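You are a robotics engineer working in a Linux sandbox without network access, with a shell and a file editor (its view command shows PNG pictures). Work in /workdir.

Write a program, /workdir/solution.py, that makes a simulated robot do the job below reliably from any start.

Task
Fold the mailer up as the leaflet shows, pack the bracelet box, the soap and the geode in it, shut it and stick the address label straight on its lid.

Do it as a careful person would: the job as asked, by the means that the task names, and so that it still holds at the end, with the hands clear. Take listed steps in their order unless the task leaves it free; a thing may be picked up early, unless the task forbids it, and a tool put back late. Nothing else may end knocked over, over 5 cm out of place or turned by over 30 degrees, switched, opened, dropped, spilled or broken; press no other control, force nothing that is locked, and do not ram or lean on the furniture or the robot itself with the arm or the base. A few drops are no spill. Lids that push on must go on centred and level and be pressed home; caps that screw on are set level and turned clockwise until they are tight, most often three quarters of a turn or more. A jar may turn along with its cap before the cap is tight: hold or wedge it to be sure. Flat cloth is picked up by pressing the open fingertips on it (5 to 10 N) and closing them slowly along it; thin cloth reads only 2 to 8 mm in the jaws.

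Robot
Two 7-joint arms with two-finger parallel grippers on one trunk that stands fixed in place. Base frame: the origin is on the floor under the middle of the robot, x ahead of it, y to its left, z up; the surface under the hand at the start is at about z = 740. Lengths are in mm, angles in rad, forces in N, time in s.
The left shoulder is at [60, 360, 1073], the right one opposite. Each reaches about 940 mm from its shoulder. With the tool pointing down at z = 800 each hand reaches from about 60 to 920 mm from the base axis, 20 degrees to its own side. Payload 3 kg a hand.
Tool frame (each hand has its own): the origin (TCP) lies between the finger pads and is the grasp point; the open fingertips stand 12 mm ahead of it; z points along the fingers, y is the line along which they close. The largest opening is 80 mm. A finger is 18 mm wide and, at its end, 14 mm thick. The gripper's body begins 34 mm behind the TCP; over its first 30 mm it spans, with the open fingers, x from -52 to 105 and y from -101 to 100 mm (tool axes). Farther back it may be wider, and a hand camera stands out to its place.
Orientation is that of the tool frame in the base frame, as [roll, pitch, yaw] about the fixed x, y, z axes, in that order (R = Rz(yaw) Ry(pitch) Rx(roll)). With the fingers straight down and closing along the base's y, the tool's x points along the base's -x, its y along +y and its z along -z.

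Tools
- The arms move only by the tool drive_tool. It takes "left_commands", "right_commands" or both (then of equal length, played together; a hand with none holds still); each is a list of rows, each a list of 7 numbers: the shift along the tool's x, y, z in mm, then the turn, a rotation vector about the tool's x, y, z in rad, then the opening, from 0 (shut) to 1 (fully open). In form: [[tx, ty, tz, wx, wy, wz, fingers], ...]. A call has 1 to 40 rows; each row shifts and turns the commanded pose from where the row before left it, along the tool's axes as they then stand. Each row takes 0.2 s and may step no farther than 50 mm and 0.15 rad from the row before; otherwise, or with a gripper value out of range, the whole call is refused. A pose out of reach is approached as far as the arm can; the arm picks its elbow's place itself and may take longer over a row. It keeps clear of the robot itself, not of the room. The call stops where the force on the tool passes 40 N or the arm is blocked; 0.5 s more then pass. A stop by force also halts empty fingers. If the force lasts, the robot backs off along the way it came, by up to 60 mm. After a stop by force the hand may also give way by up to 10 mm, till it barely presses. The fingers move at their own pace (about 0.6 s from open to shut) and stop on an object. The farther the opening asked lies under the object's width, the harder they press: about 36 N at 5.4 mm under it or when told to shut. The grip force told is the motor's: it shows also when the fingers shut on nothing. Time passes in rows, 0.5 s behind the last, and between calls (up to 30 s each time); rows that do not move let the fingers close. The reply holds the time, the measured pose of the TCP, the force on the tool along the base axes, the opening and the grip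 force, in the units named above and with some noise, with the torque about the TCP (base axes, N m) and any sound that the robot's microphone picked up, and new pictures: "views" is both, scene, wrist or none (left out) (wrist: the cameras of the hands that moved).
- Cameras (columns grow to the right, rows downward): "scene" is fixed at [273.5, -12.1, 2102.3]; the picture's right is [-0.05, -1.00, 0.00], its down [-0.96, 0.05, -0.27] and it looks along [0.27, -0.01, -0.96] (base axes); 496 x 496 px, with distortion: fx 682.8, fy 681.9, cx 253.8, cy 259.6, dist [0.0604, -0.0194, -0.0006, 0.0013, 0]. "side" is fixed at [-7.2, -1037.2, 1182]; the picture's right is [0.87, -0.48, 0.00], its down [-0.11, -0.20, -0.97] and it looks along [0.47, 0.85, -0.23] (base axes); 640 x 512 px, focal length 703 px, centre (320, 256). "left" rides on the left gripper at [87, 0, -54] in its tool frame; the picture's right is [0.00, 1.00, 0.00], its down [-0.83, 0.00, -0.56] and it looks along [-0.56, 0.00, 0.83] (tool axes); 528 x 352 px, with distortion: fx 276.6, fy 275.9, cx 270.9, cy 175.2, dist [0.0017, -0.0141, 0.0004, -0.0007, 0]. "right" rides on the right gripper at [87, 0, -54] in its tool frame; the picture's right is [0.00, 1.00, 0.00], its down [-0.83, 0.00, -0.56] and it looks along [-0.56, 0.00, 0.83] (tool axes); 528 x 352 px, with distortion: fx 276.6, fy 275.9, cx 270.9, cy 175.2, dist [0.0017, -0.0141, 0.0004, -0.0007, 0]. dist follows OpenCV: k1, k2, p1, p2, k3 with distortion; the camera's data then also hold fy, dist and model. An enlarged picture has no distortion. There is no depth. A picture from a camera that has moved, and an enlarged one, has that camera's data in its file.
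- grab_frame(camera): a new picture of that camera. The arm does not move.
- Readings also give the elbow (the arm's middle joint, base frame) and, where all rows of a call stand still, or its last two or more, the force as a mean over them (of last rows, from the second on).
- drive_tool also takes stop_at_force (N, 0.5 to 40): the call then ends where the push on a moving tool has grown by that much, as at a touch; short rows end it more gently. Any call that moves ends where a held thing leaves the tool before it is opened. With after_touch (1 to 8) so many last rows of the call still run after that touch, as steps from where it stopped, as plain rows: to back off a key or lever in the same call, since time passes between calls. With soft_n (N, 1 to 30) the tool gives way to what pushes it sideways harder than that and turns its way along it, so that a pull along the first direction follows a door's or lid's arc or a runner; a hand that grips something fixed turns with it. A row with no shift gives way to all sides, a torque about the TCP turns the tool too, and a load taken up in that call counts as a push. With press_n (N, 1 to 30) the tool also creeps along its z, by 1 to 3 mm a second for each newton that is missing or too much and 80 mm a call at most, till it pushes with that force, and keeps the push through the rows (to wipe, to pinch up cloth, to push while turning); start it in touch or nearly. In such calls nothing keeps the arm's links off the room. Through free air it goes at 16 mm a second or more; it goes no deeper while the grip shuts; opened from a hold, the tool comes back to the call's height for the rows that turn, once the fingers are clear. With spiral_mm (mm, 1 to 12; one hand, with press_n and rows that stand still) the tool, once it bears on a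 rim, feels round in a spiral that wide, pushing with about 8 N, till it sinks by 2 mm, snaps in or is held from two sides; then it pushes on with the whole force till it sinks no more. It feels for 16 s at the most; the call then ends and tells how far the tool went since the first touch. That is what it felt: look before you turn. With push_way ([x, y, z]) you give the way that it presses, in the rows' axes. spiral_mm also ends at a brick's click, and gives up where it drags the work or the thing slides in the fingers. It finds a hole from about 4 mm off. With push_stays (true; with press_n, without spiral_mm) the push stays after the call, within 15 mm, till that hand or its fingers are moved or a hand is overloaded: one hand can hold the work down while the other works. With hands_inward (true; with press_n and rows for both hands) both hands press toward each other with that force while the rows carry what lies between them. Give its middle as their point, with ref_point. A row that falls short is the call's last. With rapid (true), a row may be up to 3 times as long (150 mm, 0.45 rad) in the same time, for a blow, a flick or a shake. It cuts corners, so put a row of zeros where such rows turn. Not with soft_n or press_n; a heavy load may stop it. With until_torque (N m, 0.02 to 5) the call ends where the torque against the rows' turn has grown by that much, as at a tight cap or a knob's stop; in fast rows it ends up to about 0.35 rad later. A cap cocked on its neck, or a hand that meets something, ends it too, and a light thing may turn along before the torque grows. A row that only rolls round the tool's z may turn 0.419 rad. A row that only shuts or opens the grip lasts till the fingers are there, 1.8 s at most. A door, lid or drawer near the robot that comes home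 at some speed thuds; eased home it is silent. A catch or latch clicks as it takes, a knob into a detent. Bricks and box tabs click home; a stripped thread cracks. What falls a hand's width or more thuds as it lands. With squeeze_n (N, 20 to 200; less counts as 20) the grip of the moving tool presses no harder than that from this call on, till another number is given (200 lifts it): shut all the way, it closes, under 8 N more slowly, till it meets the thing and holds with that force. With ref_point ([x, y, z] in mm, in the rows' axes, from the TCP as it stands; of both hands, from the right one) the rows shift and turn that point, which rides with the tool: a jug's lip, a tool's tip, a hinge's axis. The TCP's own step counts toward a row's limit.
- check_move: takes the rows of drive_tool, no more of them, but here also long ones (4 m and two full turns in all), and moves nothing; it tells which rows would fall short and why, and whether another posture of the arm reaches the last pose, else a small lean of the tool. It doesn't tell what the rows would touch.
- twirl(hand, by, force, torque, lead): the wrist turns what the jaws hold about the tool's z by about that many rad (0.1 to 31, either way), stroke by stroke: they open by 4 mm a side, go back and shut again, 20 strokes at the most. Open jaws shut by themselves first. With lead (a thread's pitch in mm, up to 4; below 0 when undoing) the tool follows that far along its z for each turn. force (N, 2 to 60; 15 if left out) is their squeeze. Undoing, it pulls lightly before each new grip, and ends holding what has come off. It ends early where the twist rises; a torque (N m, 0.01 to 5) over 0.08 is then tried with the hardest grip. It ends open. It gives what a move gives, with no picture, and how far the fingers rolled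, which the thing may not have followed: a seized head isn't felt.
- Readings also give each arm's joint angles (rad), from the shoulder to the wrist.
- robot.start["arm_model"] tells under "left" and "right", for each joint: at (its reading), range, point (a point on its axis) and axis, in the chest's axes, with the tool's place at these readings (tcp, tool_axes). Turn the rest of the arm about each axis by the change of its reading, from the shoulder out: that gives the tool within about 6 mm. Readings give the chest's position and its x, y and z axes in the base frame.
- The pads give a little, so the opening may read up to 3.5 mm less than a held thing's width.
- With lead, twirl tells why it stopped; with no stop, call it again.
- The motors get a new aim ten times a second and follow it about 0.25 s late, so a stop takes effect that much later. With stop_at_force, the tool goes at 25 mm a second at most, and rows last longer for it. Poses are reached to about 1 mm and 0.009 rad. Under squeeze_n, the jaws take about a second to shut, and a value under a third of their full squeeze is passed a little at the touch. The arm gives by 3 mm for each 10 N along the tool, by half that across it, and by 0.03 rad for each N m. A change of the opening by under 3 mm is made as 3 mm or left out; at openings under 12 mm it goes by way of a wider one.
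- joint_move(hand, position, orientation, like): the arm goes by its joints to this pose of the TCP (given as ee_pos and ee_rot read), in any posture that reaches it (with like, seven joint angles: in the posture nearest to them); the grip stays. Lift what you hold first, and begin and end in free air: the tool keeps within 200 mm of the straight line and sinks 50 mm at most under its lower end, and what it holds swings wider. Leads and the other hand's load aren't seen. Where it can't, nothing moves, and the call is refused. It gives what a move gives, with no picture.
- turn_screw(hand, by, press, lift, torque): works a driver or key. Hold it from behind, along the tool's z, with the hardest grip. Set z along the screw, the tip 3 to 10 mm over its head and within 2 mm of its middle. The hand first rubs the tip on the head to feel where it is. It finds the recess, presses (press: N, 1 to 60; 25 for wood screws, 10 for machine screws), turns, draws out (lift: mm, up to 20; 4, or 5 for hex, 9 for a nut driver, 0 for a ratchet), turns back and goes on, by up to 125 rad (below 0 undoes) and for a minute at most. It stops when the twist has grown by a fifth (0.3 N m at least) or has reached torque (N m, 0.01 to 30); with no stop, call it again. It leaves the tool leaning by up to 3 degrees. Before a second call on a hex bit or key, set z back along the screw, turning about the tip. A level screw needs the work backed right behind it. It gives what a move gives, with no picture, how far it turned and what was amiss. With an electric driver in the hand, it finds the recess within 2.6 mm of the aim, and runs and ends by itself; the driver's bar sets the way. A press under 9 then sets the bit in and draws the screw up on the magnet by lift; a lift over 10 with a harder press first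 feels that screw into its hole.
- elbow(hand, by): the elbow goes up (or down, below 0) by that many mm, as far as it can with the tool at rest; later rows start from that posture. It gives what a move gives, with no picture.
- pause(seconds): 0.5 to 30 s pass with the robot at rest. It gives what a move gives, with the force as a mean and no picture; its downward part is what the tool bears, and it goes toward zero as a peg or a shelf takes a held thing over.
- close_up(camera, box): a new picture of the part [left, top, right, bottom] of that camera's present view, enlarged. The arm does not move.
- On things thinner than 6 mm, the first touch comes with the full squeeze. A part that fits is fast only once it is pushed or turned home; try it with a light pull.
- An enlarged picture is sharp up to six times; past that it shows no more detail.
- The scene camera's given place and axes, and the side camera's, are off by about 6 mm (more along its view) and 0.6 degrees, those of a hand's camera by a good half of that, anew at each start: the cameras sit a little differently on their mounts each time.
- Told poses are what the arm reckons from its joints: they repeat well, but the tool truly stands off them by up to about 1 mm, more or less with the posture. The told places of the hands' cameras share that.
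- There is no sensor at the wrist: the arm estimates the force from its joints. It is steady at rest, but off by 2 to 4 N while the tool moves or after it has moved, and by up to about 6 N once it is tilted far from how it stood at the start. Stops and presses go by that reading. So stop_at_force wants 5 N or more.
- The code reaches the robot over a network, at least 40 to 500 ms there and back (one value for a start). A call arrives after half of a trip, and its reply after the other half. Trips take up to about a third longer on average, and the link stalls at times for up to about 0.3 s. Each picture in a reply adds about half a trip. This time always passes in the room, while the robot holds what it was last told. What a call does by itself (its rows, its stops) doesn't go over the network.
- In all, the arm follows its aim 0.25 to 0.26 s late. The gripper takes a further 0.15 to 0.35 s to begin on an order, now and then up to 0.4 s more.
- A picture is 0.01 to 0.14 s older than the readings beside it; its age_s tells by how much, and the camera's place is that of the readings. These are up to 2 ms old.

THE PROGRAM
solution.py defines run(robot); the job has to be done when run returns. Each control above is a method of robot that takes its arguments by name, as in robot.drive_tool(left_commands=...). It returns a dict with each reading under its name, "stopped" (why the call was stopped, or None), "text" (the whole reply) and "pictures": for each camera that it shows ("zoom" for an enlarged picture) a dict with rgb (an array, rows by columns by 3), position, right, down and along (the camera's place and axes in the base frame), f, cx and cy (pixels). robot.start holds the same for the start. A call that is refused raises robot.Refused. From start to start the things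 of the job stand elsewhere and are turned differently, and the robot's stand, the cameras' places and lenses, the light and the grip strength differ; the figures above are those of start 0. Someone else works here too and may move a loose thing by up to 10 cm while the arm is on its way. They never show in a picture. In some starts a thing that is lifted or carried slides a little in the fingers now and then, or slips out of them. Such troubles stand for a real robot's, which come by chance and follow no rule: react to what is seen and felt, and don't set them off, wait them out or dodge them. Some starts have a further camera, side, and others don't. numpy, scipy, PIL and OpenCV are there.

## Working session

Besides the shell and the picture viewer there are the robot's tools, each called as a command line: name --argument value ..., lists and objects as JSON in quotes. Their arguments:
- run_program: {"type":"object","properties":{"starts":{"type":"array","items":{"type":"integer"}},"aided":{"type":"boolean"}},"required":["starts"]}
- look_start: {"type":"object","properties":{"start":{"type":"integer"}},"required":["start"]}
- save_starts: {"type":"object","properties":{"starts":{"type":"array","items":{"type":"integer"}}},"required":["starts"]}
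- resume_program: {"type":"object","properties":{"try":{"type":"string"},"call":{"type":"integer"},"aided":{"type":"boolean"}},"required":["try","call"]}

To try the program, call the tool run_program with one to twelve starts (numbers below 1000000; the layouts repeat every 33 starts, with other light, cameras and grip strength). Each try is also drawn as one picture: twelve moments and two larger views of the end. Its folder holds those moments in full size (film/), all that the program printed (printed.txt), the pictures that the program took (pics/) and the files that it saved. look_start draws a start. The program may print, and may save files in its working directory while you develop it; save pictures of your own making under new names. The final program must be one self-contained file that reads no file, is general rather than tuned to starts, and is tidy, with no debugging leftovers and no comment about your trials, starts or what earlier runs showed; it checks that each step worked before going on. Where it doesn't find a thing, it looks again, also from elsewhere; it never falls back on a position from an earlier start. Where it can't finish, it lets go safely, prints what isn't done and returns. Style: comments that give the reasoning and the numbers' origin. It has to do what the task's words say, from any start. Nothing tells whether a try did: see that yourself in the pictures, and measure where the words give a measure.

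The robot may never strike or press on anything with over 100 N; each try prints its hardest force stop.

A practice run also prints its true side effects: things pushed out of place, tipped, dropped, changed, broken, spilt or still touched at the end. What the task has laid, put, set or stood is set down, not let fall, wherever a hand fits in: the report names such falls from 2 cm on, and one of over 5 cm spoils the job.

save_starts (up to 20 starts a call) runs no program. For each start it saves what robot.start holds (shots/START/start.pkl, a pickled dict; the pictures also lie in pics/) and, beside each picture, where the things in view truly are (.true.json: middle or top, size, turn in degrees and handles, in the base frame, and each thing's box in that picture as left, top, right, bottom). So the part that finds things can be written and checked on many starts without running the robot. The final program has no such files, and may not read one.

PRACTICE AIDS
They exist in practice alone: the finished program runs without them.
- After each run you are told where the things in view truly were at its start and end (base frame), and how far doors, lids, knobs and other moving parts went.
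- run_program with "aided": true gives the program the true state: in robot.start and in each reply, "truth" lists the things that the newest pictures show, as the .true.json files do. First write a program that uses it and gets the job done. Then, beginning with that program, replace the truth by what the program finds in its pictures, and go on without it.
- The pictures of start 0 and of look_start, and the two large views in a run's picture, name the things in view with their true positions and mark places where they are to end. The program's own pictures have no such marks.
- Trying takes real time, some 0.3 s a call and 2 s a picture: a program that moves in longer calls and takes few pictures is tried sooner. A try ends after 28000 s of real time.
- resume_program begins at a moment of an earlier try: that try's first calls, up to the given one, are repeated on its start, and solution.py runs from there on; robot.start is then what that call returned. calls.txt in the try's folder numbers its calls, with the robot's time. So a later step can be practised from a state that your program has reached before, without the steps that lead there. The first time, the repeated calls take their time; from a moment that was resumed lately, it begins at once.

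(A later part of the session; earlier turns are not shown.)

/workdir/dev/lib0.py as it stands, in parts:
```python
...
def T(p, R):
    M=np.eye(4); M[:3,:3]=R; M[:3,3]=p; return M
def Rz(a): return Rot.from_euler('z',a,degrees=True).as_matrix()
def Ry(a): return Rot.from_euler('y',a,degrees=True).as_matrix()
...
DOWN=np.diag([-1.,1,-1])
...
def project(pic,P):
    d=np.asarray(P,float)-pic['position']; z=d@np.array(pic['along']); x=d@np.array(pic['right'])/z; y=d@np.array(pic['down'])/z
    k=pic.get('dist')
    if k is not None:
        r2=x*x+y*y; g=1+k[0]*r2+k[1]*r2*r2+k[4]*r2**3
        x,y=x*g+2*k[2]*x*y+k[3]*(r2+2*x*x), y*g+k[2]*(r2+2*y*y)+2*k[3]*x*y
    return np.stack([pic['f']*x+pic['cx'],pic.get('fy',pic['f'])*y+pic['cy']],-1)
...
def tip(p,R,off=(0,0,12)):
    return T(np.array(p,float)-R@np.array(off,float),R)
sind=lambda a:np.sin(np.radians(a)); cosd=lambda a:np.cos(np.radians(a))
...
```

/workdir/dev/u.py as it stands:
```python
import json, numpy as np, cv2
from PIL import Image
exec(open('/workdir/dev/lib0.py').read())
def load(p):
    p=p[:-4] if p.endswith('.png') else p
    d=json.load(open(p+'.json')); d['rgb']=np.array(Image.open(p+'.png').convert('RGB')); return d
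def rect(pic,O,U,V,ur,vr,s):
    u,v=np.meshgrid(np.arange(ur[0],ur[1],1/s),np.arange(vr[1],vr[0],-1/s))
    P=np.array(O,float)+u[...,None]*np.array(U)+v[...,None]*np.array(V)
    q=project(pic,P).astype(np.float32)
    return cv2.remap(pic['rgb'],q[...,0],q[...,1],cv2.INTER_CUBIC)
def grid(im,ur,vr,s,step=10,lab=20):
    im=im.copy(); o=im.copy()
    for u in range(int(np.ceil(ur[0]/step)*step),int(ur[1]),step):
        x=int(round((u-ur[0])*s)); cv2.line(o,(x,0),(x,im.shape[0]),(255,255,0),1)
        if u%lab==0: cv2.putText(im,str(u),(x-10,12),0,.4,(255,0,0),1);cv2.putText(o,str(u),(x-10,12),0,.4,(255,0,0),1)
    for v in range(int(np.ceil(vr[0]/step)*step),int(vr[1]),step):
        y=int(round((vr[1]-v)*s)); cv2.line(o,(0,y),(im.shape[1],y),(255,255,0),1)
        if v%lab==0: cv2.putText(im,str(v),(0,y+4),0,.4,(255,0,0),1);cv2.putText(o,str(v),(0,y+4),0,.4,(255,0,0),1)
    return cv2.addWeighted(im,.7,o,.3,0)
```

View /workdir/pics/m.png

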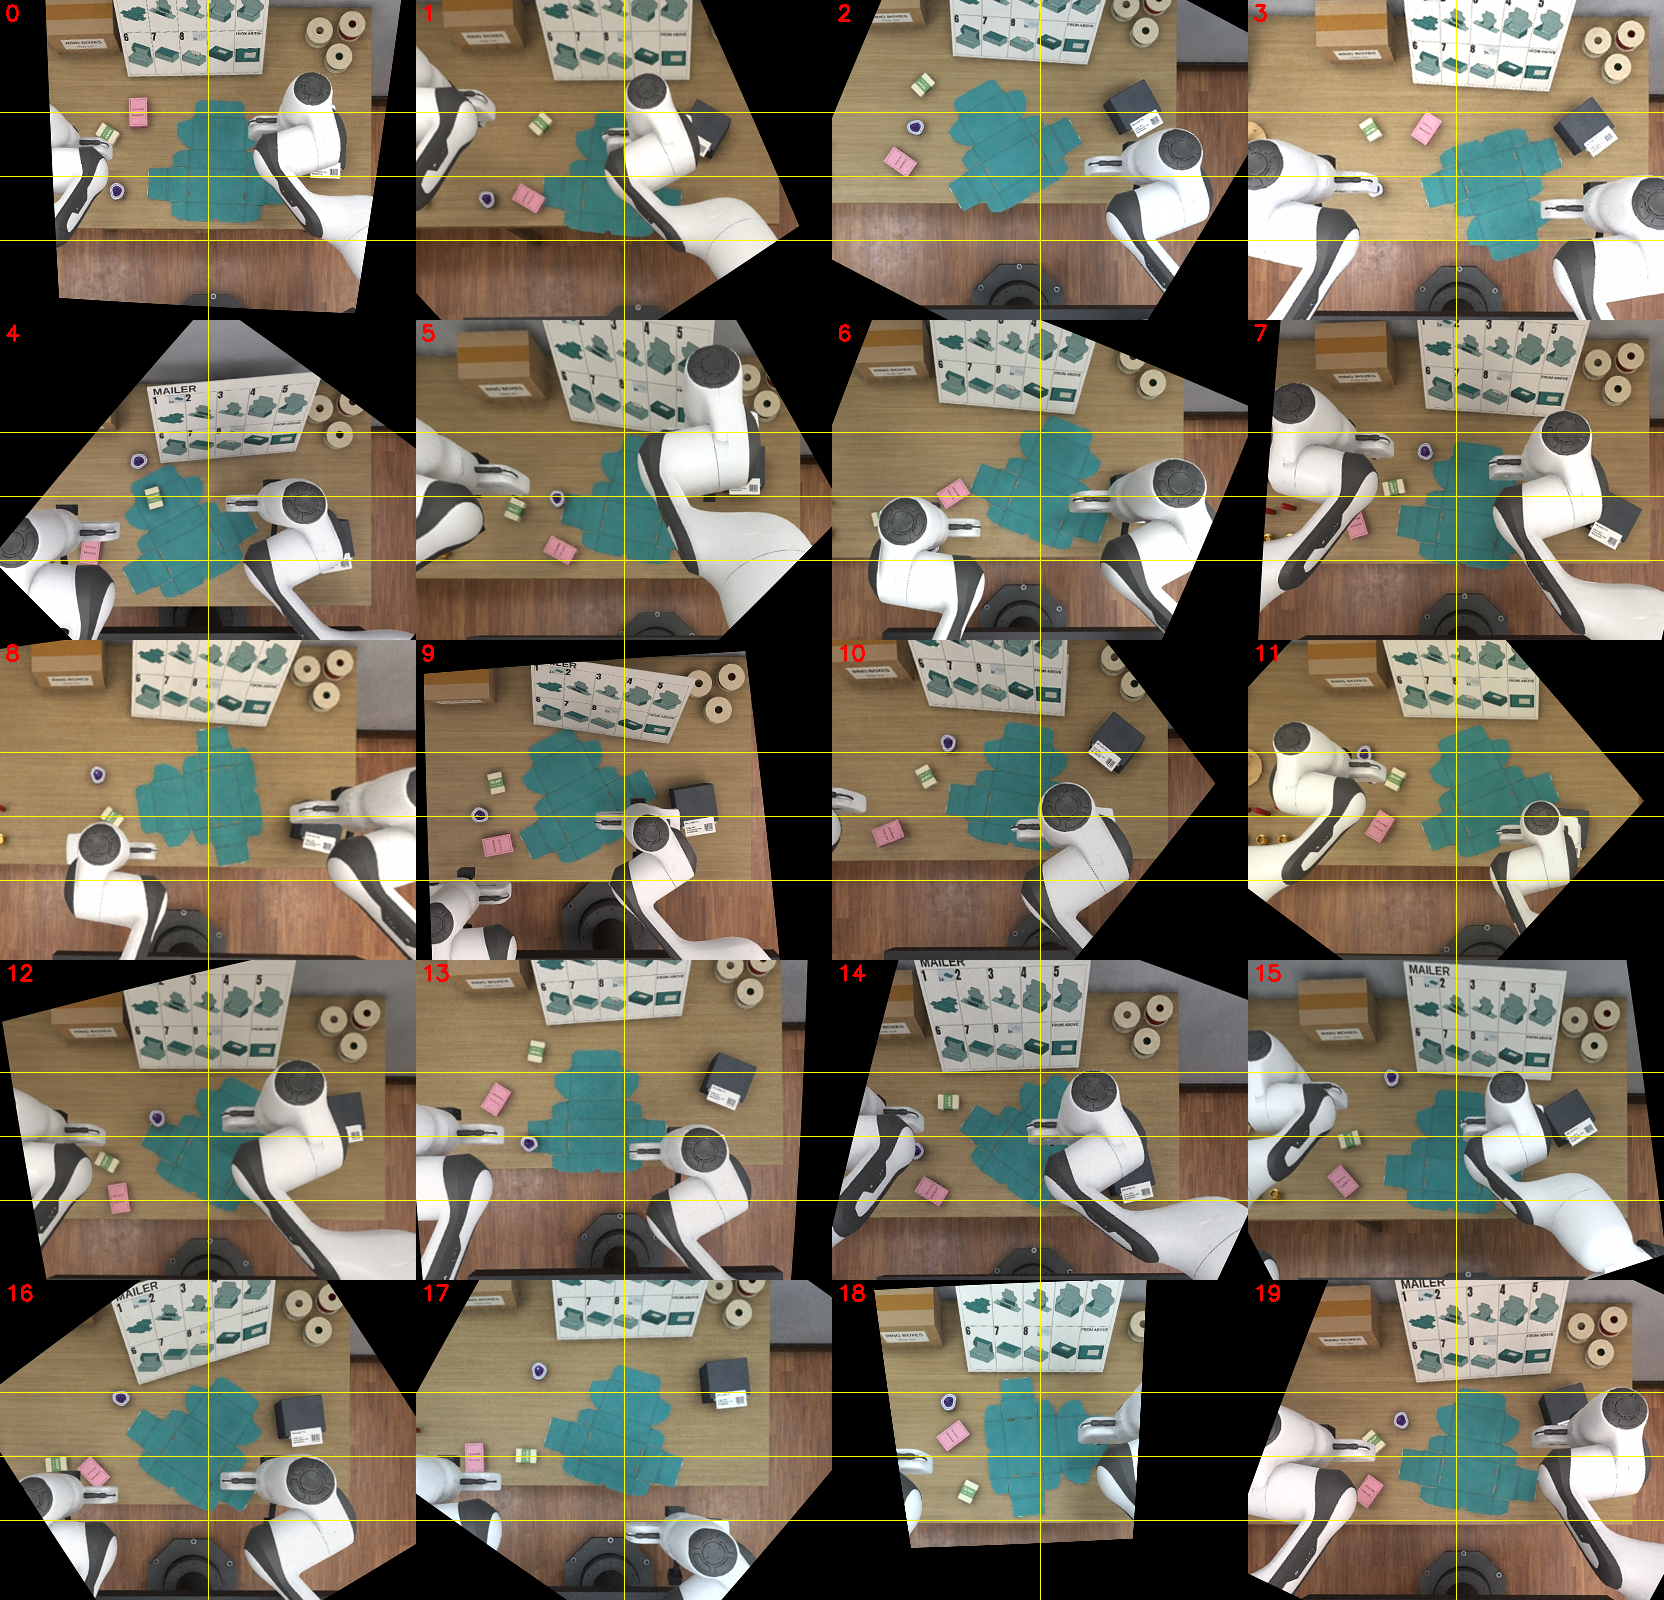

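```bash
cd /workdir
cat > dev/geo.py <<'E'
import numpy as np, cv2, pickle
from scipy.spatial import cKDTree
exec(open('/workdir/dev/u.py').read())
# panel: parent, hinge point, outward direction, outline (flat coordinates)
def panels():
    P={'base':(None,None,None,[(-93,-54),(93,-54),(93,54),(-93,54)]),
       'F':('base',(0,-54),(0,-1),[(-90.5,-54),(90.5,-54),(90.5,-111.5),(-90.5,-111.5)]),
       'B':('base',(0,54),(0,1),[(-90.5,54),(90.5,54),(90.5,111.5),(-90.5,111.5)]),
       'L':('B',(0,111.5),(0,1),[(-82.5,111.5),(82.5,111.5),(82.5,215.5),(-82.5,215.5)]),
       'tuck':('L',(0,215.5),(0,1),[(-77,215.5),(77,215.5),(77,245),(75.5,253),(71,260),(63,265.2),(53,266.8),(-53,266.8),(-63,265.2),(-71,260),(-75.5,253),(-77,245)])}
    for n,s in (('r',1),('l',-1)):
        m=lambda q:[(s*u,v) for u,v in q]
        ear=[(90,56.8),(135.2,56.8),(139.2,61),(139.2,93.5),(114.3,107.7),(90,109.3)]
        P[n+'be']=('B',(s*90,0),(s,0),m(ear)); P[n+'fe']=('F',(s*90,0),(s,0),m([(u,-v) for u,v in ear]))
        P[n+'w']=('L',(s*81.3,0),(s,0),m([(81.3,114),(89.7,115.2),(97.7,118.8),(105.4,124.5),(114.5,134),(123.5,146.5),(130.4,158.5),(130.4,191.5),(81.3,209.2)]))
        P[n+'o']=('base',(s*93,0),(s,0),m([(93,-55.3),(151,-55.3),(151,55.3),(93,55.3)]))
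        P[n+'t']=(n+'o',(s*151,0),(s,0),m([(151,-51.2),(158,-51),(158,51),(151,51.2)]))
        P[n+'i']=(n+'t',(s*158,0),(s,0),m([(158,-51),(213.2,-47.9),(213.2,47.9),(158,51)]))
    return P
PAN=panels()
def frames(A):
    F={}
    for n,(par,h,d,_) in PAN.items():
        if par is None: F[n]=np.eye(4); continue
        R=Rot.from_rotvec(np.cross([*d,0],[0,0,1])*np.radians(A.get(n,0))).as_matrix(); p=np.array([*h,1.5])
        F[n]=F[par]@T(p-R@p,R)
    return F
def ap(M,p): return np.asarray(p,float)@M[:3,:3].T+M[:3,3]
def _fill(q,st=3):
    q=np.array(q,np.float32); g=np.stack(np.meshgrid(np.arange(q[:,0].min(),q[:,0].max(),st*2),np.arange(q[:,1].min(),q[:,1].max(),st*2)),-1).reshape(-1,2)
    g=[p for p in g if cv2.pointPolygonTest(q,tuple(map(float,p)),False)>0]
    for a,b in zip(q,np.roll(q,-1,0)): g+=list(np.linspace(a,b,int(np.linalg.norm(b-a)/st)+2))
    return np.c_[np.array(g),np.full(len(g),1.5)]
PTS={n:_fill(p[3]) for n,p in PAN.items()}
def hand_boxes(o):
    B={'body':(T([0,0,-50],np.eye(3)),(21,97,15)),'body2':(T([0,0,-85],np.eye(3)),(27,101,20)),
       'cam':(T([90,0,-58],Ry(-34)),(13,13,13)),'stalk':(T([55,0,-86],Ry(-34)),(35,5,5)),'box':(T([-40,0,-73],np.eye(3)),(12,15,19)),
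       'lump':(T([42,42*LUMP,-140],Rz(45*LUMP)),(30,30,18))}
    for s in (1,-1):
        B['tip%+d'%s]=(T([0,s*(o/2+7),2],np.eye(3)),(9,7,10)); B['knuckle%+d'%s]=(T([0,s*(o/2+17),-24],np.eye(3)),(10,8,10))
    return B
LUMP=-1
def sdbox(M,h,p):
    q=np.abs((p-M[:3,3])@M[:3,:3])-h
    return np.linalg.norm(np.maximum(q,0),axis=1)+np.minimum(q.max(1),0)
def sdcap(a,b,r,p):
    d=b-a; t=np.clip((p-a)@d/(d@d),0,1); return np.linalg.norm(p-a-t[:,None]*d,axis=1)-r
def hand_sd(H,o,p):
    D={n:sdbox(H@M,np.array(h),p) for n,(M,h) in hand_boxes(o).items()}
    D['flange']=sdcap(ap(H,[0,0,-150]),ap(H,[0,0,-170]),45,p); D['wrist']=sdcap(ap(H,[0,0,-205]),ap(H,[0,0,-240]),54,p)
    return D
def hand_pts(H,o):
    out={}
    for n,(M,h) in hand_boxes(o).items():
        g=np.stack(np.meshgrid(*[np.linspace(-a,a,max(2,int(a/4)+1)) for a in h]),-1).reshape(-1,3); out[n]=ap(H@M,g)
    a=np.linspace(0,6.28,20)
    out['flange']=ap(H,[(r*np.cos(t),r*np.sin(t),z) for t in a for r,z in ((45,-115),(45,-140),(50,-170),(54,-200),(54,-240),(40,-285))])
    return out
def clear(H,o,A,skip=(),lim=8,table=True):
    """near pairs between a hand (mailer frame) and the blank / table"""
    F=frames(A); out=[]
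    for n in PAN:
        for k,d in hand_sd(H,o,ap(F[n],PTS[n])).items():
            if d.min()-1.5<lim and not any(s in (n,k,k[:3]+':'+n) for s in skip): out.append((round(float(d.min()-1.5)),k,n))
    if table:
        for k,p in hand_pts(H,o).items():
            if p[:,2].min()<lim and not k.startswith('tip'): out.append((round(float(p[:,2].min())),k,'table'))
    return sorted(out)
def hh(H1,o1,H2,o2):
    return min((round(float(d.min())),k,n) for n,p in hand_pts(H2,o2).items() for k,d in hand_sd(H1,o1,p).items())
AM=pickle.load(open('/workdir/shots/0/start.pkl','rb'))['arm_model']
def fk(h,q):
    m=AM[h]; M=T([0,0,1073.2],np.eye(3)); pts=[]; ax=[]
    for i in range(7):
        p=np.array(m['point'][i]); a=np.array(m['axis'][i]); pts.append(ap(M,p)); ax.append(M[:3,:3]@a)
        R=Rot.from_rotvec(a*(q[i]-m['at'][i])).as_matrix(); M=M@T(p-R@p,R)
    return M@T(m['tcp'],np.array(m['tool_axes']).T),np.array(pts),np.array(ax)
def ik(h,H,q=None,n=150):
    m=AM[h]; q=np.array(m['at'] if q is None else q); lo,hi=np.array(m['range']).T
    for i in range(n):
        M,p,a=fk(h,q); e=np.r_[(H[:3,3]-M[:3,3])/300,Rot.from_matrix(H[:3,:3]@M[:3,:3].T).as_rotvec()]
        if np.linalg.norm(e)<1e-3 and i>5: break
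        J=np.r_[np.cross(a,M[:3,3]-p).T/300,a.T]; Ji=J.T@np.linalg.inv(J@J.T+1e-3*np.eye(6))
        c=(q-(lo+hi)/2)/((hi-lo)/2); dq=Ji@e-(np.eye(7)-Ji@J)@(c**5)*0.3
        q=np.clip(q+dq*min(1,.25/np.abs(dq).max()),lo,hi)
    return q,np.linalg.norm(e)*300
def draw(A,hands,views=((0,2),(1,2),(0,1)),s=1.0,size=(520,380),c=(0,40,110)):
    F=frames(A); ims=[]
    for i,j in views:
        im=np.full((size[1],size[0],3),255,np.uint8)
        px=lambda p:np.c_[(p[:,i]-c[i])*s+size[0]/2,size[1]/2-(p[:,j]-c[j])*s].astype(np.int32)
        if j==2: y=int(size[1]/2+c[2]*s); cv2.line(im,(0,y),(size[0],y),(150,100,50),1)
        for n in PAN: cv2.polylines(im,[px(ap(F[n],np.c_[PAN[n][3],np.full(len(PAN[n][3]),1.5)]))],True,(0,140,140),2)
        for (H,o),col in zip(hands,((200,0,0),(0,0,200))):
            for p in hand_pts(H,o).values(): cv2.polylines(im,[cv2.convexHull(px(p))],True,col,1)
        ims.append(im)
    return np.hstack(ims)
E
python3 - <<'E'
exec(open('/workdir/dev/geo.py').read())
ims=[]
for f,H in (('010',T([350,-400,1000],Rz(-29)@DOWN)),('013',T([350,-400,1000],Rz(61)@DOWN))):
    p=load(f'runs/004_start0/pics/{f}_zoom'); im=p['rgb'].copy()
    for q in hand_pts(H,80).values(): cv2.polylines(im,[cv2.convexHull(project(p,q).astype(np.int32))],True,(255,0,0),1)
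    ims.append(im)
Image.fromarray(np.hstack(ims)).save('pics/m.png')
print(fk('left',AM['left']['at'])[0])
E
```

```text
[[ -1.   -0.    0.  599.1]
 [ -0.    1.   -0.  344.7]
 [ -0.   -0.   -1.  988.1]
 [  0.    0.    0.    1. ]]
```

View /workdir/pics/m.png

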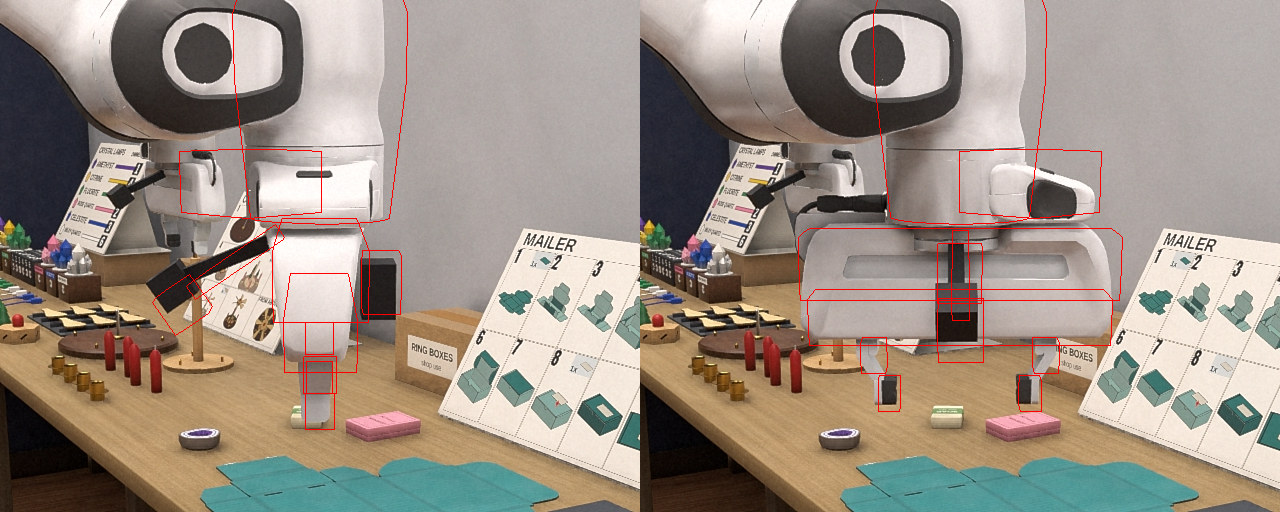

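```bash
cd /workdir; python3 - <<'E'
s=open('dev/geo.py').read()
s=s.replace("T([90,0,-58],Ry(-34))","T([92,0,-67],Ry(-34))").replace("T([55,0,-86],Ry(-34))","T([55,0,-90],Ry(-30))").replace("(T([42,42*LUMP,-140],Rz(45*LUMP)),(30,30,18))","(T([3,-55,-135],np.eye(3)),(32,30,18))")
s=s.replace("ap(H,[0,0,-170]),45","ap(H,[0,0,-170]),43").replace("ap(H,[0,0,-240]),54","ap(H,[0,0,-240]),47").replace("((45,-115),(45,-140),(50,-170),(54,-200),(54,-240),(40,-285))","((43,-115),(43,-140),(43,-170),(47,-200),(47,-240),(40,-285))")
open('dev/geo.py','w').write(s)
E
cat >> dev/lib0.py <<'E'
def O(cam,lean_to=0,lean=0):
    """hand pointing down, camera towards azimuth cam, its top leant towards azimuth lean_to"""
    return Rot.from_rotvec(np.radians(lean)*np.array([-sind(lean_to),cosd(lean_to),0])).as_matrix()@Rz(cam-180)@DOWN
def low(p,R,o=0):
    """pose whose lowest fingertip edge (x side) is at height p[2], tip centre over p[:2]"""
    return tip([p[0],p[1],p[2]+max(0,7*abs(R[2,0])+0*R[2,2]-1)+(o/2+14)*abs(R[2,1])],R)
def lead(p,R,d,o=80):
    """pose with the outer bottom edge of the finger that faces direction d at p"""
    return tip(p,R,(0,np.sign(R[:,1]@np.array(d,float))*(o/2+14),12))
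def chain(L,K,g,F):
    a=np.zeros(len(L))
    for _ in range(300):
        c=np.cumsum(a); m=np.cumsum((np.array(L)*np.sin(c+np.radians(g)))[::-1])[::-1]*F
        a+=0.3*(m/np.array(K)-a)
    c=np.cumsum(a); return np.degrees(a),L@np.cos(c),L@np.sin(c)
E
python3 - <<'E'
exec(open('/workdir/dev/geo.py').read())
for g in (15,30):
  for F in (.02,.05,.1,.15,.2,.25,.3,.4,.5,.7): 
    a,x,z=chain(np.array([57.5,104,51.3]),[50,46,43],g,F); print(g,F,a,round(54+x,1),round(z,1))
print(hh(low([0,25,3],O(90,90,20)),80,lead([0,-52,57],O(180),[0,1,0]),80), clear(low([0,25,3],O(90,90,20)),80,{}))
print(clear(low([0,-20,3],O(270,270,20)),80,{'F':50,'B':90,'L':20,'tuck':8}))
E
```

```text
15 0.02 [1.5 1.2 0.4] 266.6 9.0
15 0.05 [4.8 4.  1.5] 264.6 29.6
15 0.1 [16.6 14.3  5.3] 239.8 100.0
15 0.15 [33.7 28.5 10.2] 165.9 172.8
15 0.2 [46.1 37.5 12.7] 99.9 195.7
15 0.25 [54.8 42.8 13.8] 54.8 197.9
15 0.3 [61.5 46.  14.1] 23.3 193.4
15 0.4 [71.5 49.2 13.9] -16.8 180.5
15 0.5 [79.  50.2 13.2] -41.4 168.4
15 0.7 [90.1 49.5 11.5] -70.3 149.6
30 0.02 [2.8 2.2 0.8] 266.1 17.0
30 0.05 [8.5 7.  2.5] 259.9 52.1
30 0.1 [22.2 18.5  6.7] 220.9 127.1
30 0.15 [35.4 28.7  9.9] 160.5 176.1
30 0.2 [45.1 35.2 11.6] 110.6 194.5
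30 0.25 [52.3 39.1 12.3] 74.2 199.3
30 0.3 [58.1 41.6 12.6] 47.5 198.8
30 0.4 [66.8 44.2 12.3] 11.4 192.9
30 0.5 [73.4 44.9 11.7] -11.9 185.9
30 0.7 [83.2 44.3 10.2] -40.3 174.2
(14, 'box', 'body') [(0, 'tip+1', 'base'), (0, 'tip-1', 'base')]
[(0, 'tip+1', 'base'), (0, 'tip-1', 'base')]
```

```bash
cd /workdir; ls; ls dev runs; cat dev/lib0.py
```

```text
dev
pics
runs
shots
solution.py
start0
dev:
e1.py
e2.py
e3.py
e4.py
geo.py
lib0.py
mont.py
u.py

runs:
002_start0
003_start0
004_start0
005_start0
006_start0
007_start0
008_start0
009_start0
010_start0
011_start0
012_start7
013_start7
014_start7
015_start7
016_start7
import numpy as np, time, os, sys
from scipy.spatial.transform import Rotation as Rot
np.set_printoptions(precision=1, suppress=True, linewidth=200)
def T(p, R):
    M=np.eye(4); M[:3,:3]=R; M[:3,3]=p; return M
def Rz(a): return Rot.from_euler('z',a,degrees=True).as_matrix()
def Ry(a): return Rot.from_euler('y',a,degrees=True).as_matrix()
def Rx(a): return Rot.from_euler('x',a,degrees=True).as_matrix()
DOWN=np.diag([-1.,1,-1])
class Bot:
    def __init__(s, robot):
        s.r=robot; s.last=robot.start
        s.open={h:robot.start[h+'_opening']/80 for h in ('left','right')}
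        s.truth={}
        s.cmd={h:s.pose(h) for h in ('left','right')}
        s.note(robot.start)
    def note(s,r):
        s.last={**s.last,**r}
        for t in r.get('truth') or []: s.truth[t['name']]=t
        return r
    def pose(s,h):
        return T(s.last[h+'_ee_pos'], Rot.from_euler('xyz',s.last[h+'_ee_rot']).as_matrix())
    def rows(s,A,B,n,o):
        out=[]; rv=Rot.from_matrix(A[:3,:3].T@B[:3,:3]).as_rotvec()/n
        d=(B[:3,3]-A[:3,3])/n; R=A[:3,:3]
        for i in range(n):
            out.append([*map(float,R.T@d),*map(float,rv),float(np.clip(o,0,1))]); R=R@Rot.from_rotvec(rv).as_matrix()
        return out
    def go(s,left=None,right=None,step=40,rstep=0.12,lo=None,ro=None,**kw):
        paths={h:(p if isinstance(p,list) else [p]) for h,p in (('left',left),('right',right)) if p is not None}
        if lo is not None: s.open['left']=lo/80
        if ro is not None: s.open['right']=ro/80
        cur={h:s.cmd[h] for h in paths}; rows={h:[] for h in paths}
        for i in range(max(len(p) for p in paths.values())):
            n=1; nxt={h:p[min(i,len(p)-1)] for h,p in paths.items()}
            for h in paths:
                n=max(n,int(np.ceil(np.linalg.norm(nxt[h][:3,3]-cur[h][:3,3])/step)),int(np.ceil(Rot.from_matrix(cur[h][:3,:3].T@nxt[h][:3,:3]).magnitude()/rstep)))
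            for h in paths: rows[h]+=s.rows(cur[h],nxt[h],n,s.open[h])
            cur=nxt
        N=len(next(iter(rows.values())))
        for k in range(0,N,40):
            r=s.note(s.r.drive_tool(**{h+'_commands':rows[h][k:k+40] for h in rows},**kw))
            if r['stopped']: print('STOP',r['stopped'][:70]); break
        extra=[l for l in r['text'].split('\n') if not l.startswith(('stops so far','time','left_','right_','chest','left joints','right joints'))]
        if extra and not r['stopped']: print('TXT',' / '.join(extra)[:300])
        for h in paths: s.cmd[h]=s.pose(h) if r['stopped'] or 'press_n' in kw else cur[h]
        return r
    def pic(s,c): return s.note(s.r.grab_frame(camera=c))['pictures'][c]
    def zoom(s,c,box): return s.note(s.r.close_up(camera=c,box=[float(b) for b in box]))['pictures']['zoom']
    def say(s,tag=''):
        r=s.last
        print(tag,'t',r['time'],*[f"| {h[0]} {np.array(r[h+'_ee_pos'])} F {np.array(r[h+'_force'])} o {r[h+'_opening']}" for h in ('left','right')])
    def angles(s):
        print('   ', ', '.join(f"{t['name'][7:]} {t['now']:.0f}" for t in s.last.get('truth') or [] if 'now' in t), [ (t['centre'],t['yaw'],t.get('tilt')) for t in s.last.get('truth') or [] if t['name']=='mailer'])
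def project(pic,P):
    d=np.asarray(P,float)-pic['position']; z=d@np.array(pic['along']); x=d@np.array(pic['right'])/z; y=d@np.array(pic['down'])/z
    k=pic.get('dist')
    if k is not None:
        r2=x*x+y*y; g=1+k[0]*r2+k[1]*r2*r2+k[4]*r2**3
        x,y=x*g+2*k[2]*x*y+k[3]*(r2+2*x*x), y*g+k[2]*(r2+2*y*y)+2*k[3]*x*y
    return np.stack([pic['f']*x+pic['cx'],pic.get('fy',pic['f'])*y+pic['cy']],-1)
def zoom_at(b,cam,P,half):
    pic=b.r.start['pictures'][cam] if cam in b.r.start.get('pictures',{}) else b.pic(cam)
    c=project(pic,P)
    return b.zoom(cam,[c[0]-half,c[1]-half,c[0]+half,c[1]+half])
def ori(z,x):
    z=np.array(z,float); z/=np.linalg.norm(z); x=np.array(x,float); x-=z*(x@z); x/=np.linalg.norm(x)
    return np.c_[x,np.cross(z,x),z]
def tip(p,R,off=(0,0,12)):
    return T(np.array(p,float)-R@np.array(off,float),R)
sind=lambda a:np.sin(np.radians(a)); cosd=lambda a:np.cos(np.radians(a))
M0=T([581,-15,740],Rz(-92.15))
def snap(b,P,half=70,cam='side'):
    zoom_at(b,cam,P,half); b.angles()
def ang(b,*names):
    d={t['name'][7:]:t['now'] for t in b.last.get('truth') or [] if 'now' in t}
    m=[(t['centre'],t['yaw'],t.get('tilt')) for t in b.last.get('truth') or [] if t['name']=='mailer']
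    return ' '.join(f"{n}={d.get(n)}" for n in names)+f' {m}'
def st(b,h,M,off=(0,0,12)):
    return f"{h[0]} {(np.linalg.inv(M)@b.pose(h)@[*off,1])[:3]} F {M[:3,:3].T@b.last[h+'_force']}"
def truthM(b):
    t=b.truth['mailer']; return T([*t['centre'][:2],740],Rz(t['yaw']))
SH={'outer wall':'o','wall top':'t','inner wall':'i','front wall':'F','back wall':'B','front ear':'fe','back ear':'be','lid wing':'w','lid':'L','left ':'l','right ':'r'}
def look(b,P=None,half=130,cam='scene'):
    zoom_at(b,cam,P if P is not None else b.truth['mailer']['centre'],half)
    d=[]
    for t in b.last.get('truth') or []:
        if 'now' in t:
            n=t['name'][7:]
            for k,v in SH.items(): n=n.replace(k,v)
            if abs(t['now'])>0.4: d.append(f"{n}={t['now']:.0f}")
    m=[(t['centre'],t['yaw'],t.get('tilt')) for t in b.last.get('truth') or [] if t['name']=='mailer']
    return ' '.join(sorted(d))+f' {m}'
def O(cam,lean_to=0,lean=0):
    """hand pointing down, camera towards azimuth cam, its top leant towards azimuth lean_to"""
    return Rot.from_rotvec(np.radians(lean)*np.array([-sind(lean_to),cosd(lean_to),0])).as_matrix()@Rz(cam-180)@DOWN
def low(p,R,o=0):
    """pose whose lowest fingertip edge (x side) is at height p[2], tip centre over p[:2]"""
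    return tip([p[0],p[1],p[2]+max(0,7*abs(R[2,0])+0*R[2,2]-1)+(o/2+14)*abs(R[2,1])],R)
def lead(p,R,d,o=80):
    """pose with the outer bottom edge of the finger that faces direction d at p"""
    return tip(p,R,(0,np.sign(R[:,1]@np.array(d,float))*(o/2+14),12))
def chain(L,K,g,F):
    a=np.zeros(len(L))
    for _ in range(300):
        c=np.cumsum(a); m=np.cumsum((np.array(L)*np.sin(c+np.radians(g)))[::-1])[::-1]*F
        a+=0.3*(m/np.array(K)-a)
    c=np.cumsum(a); return np.degrees(a),L@np.cos(c),L@np.sin(c)
```

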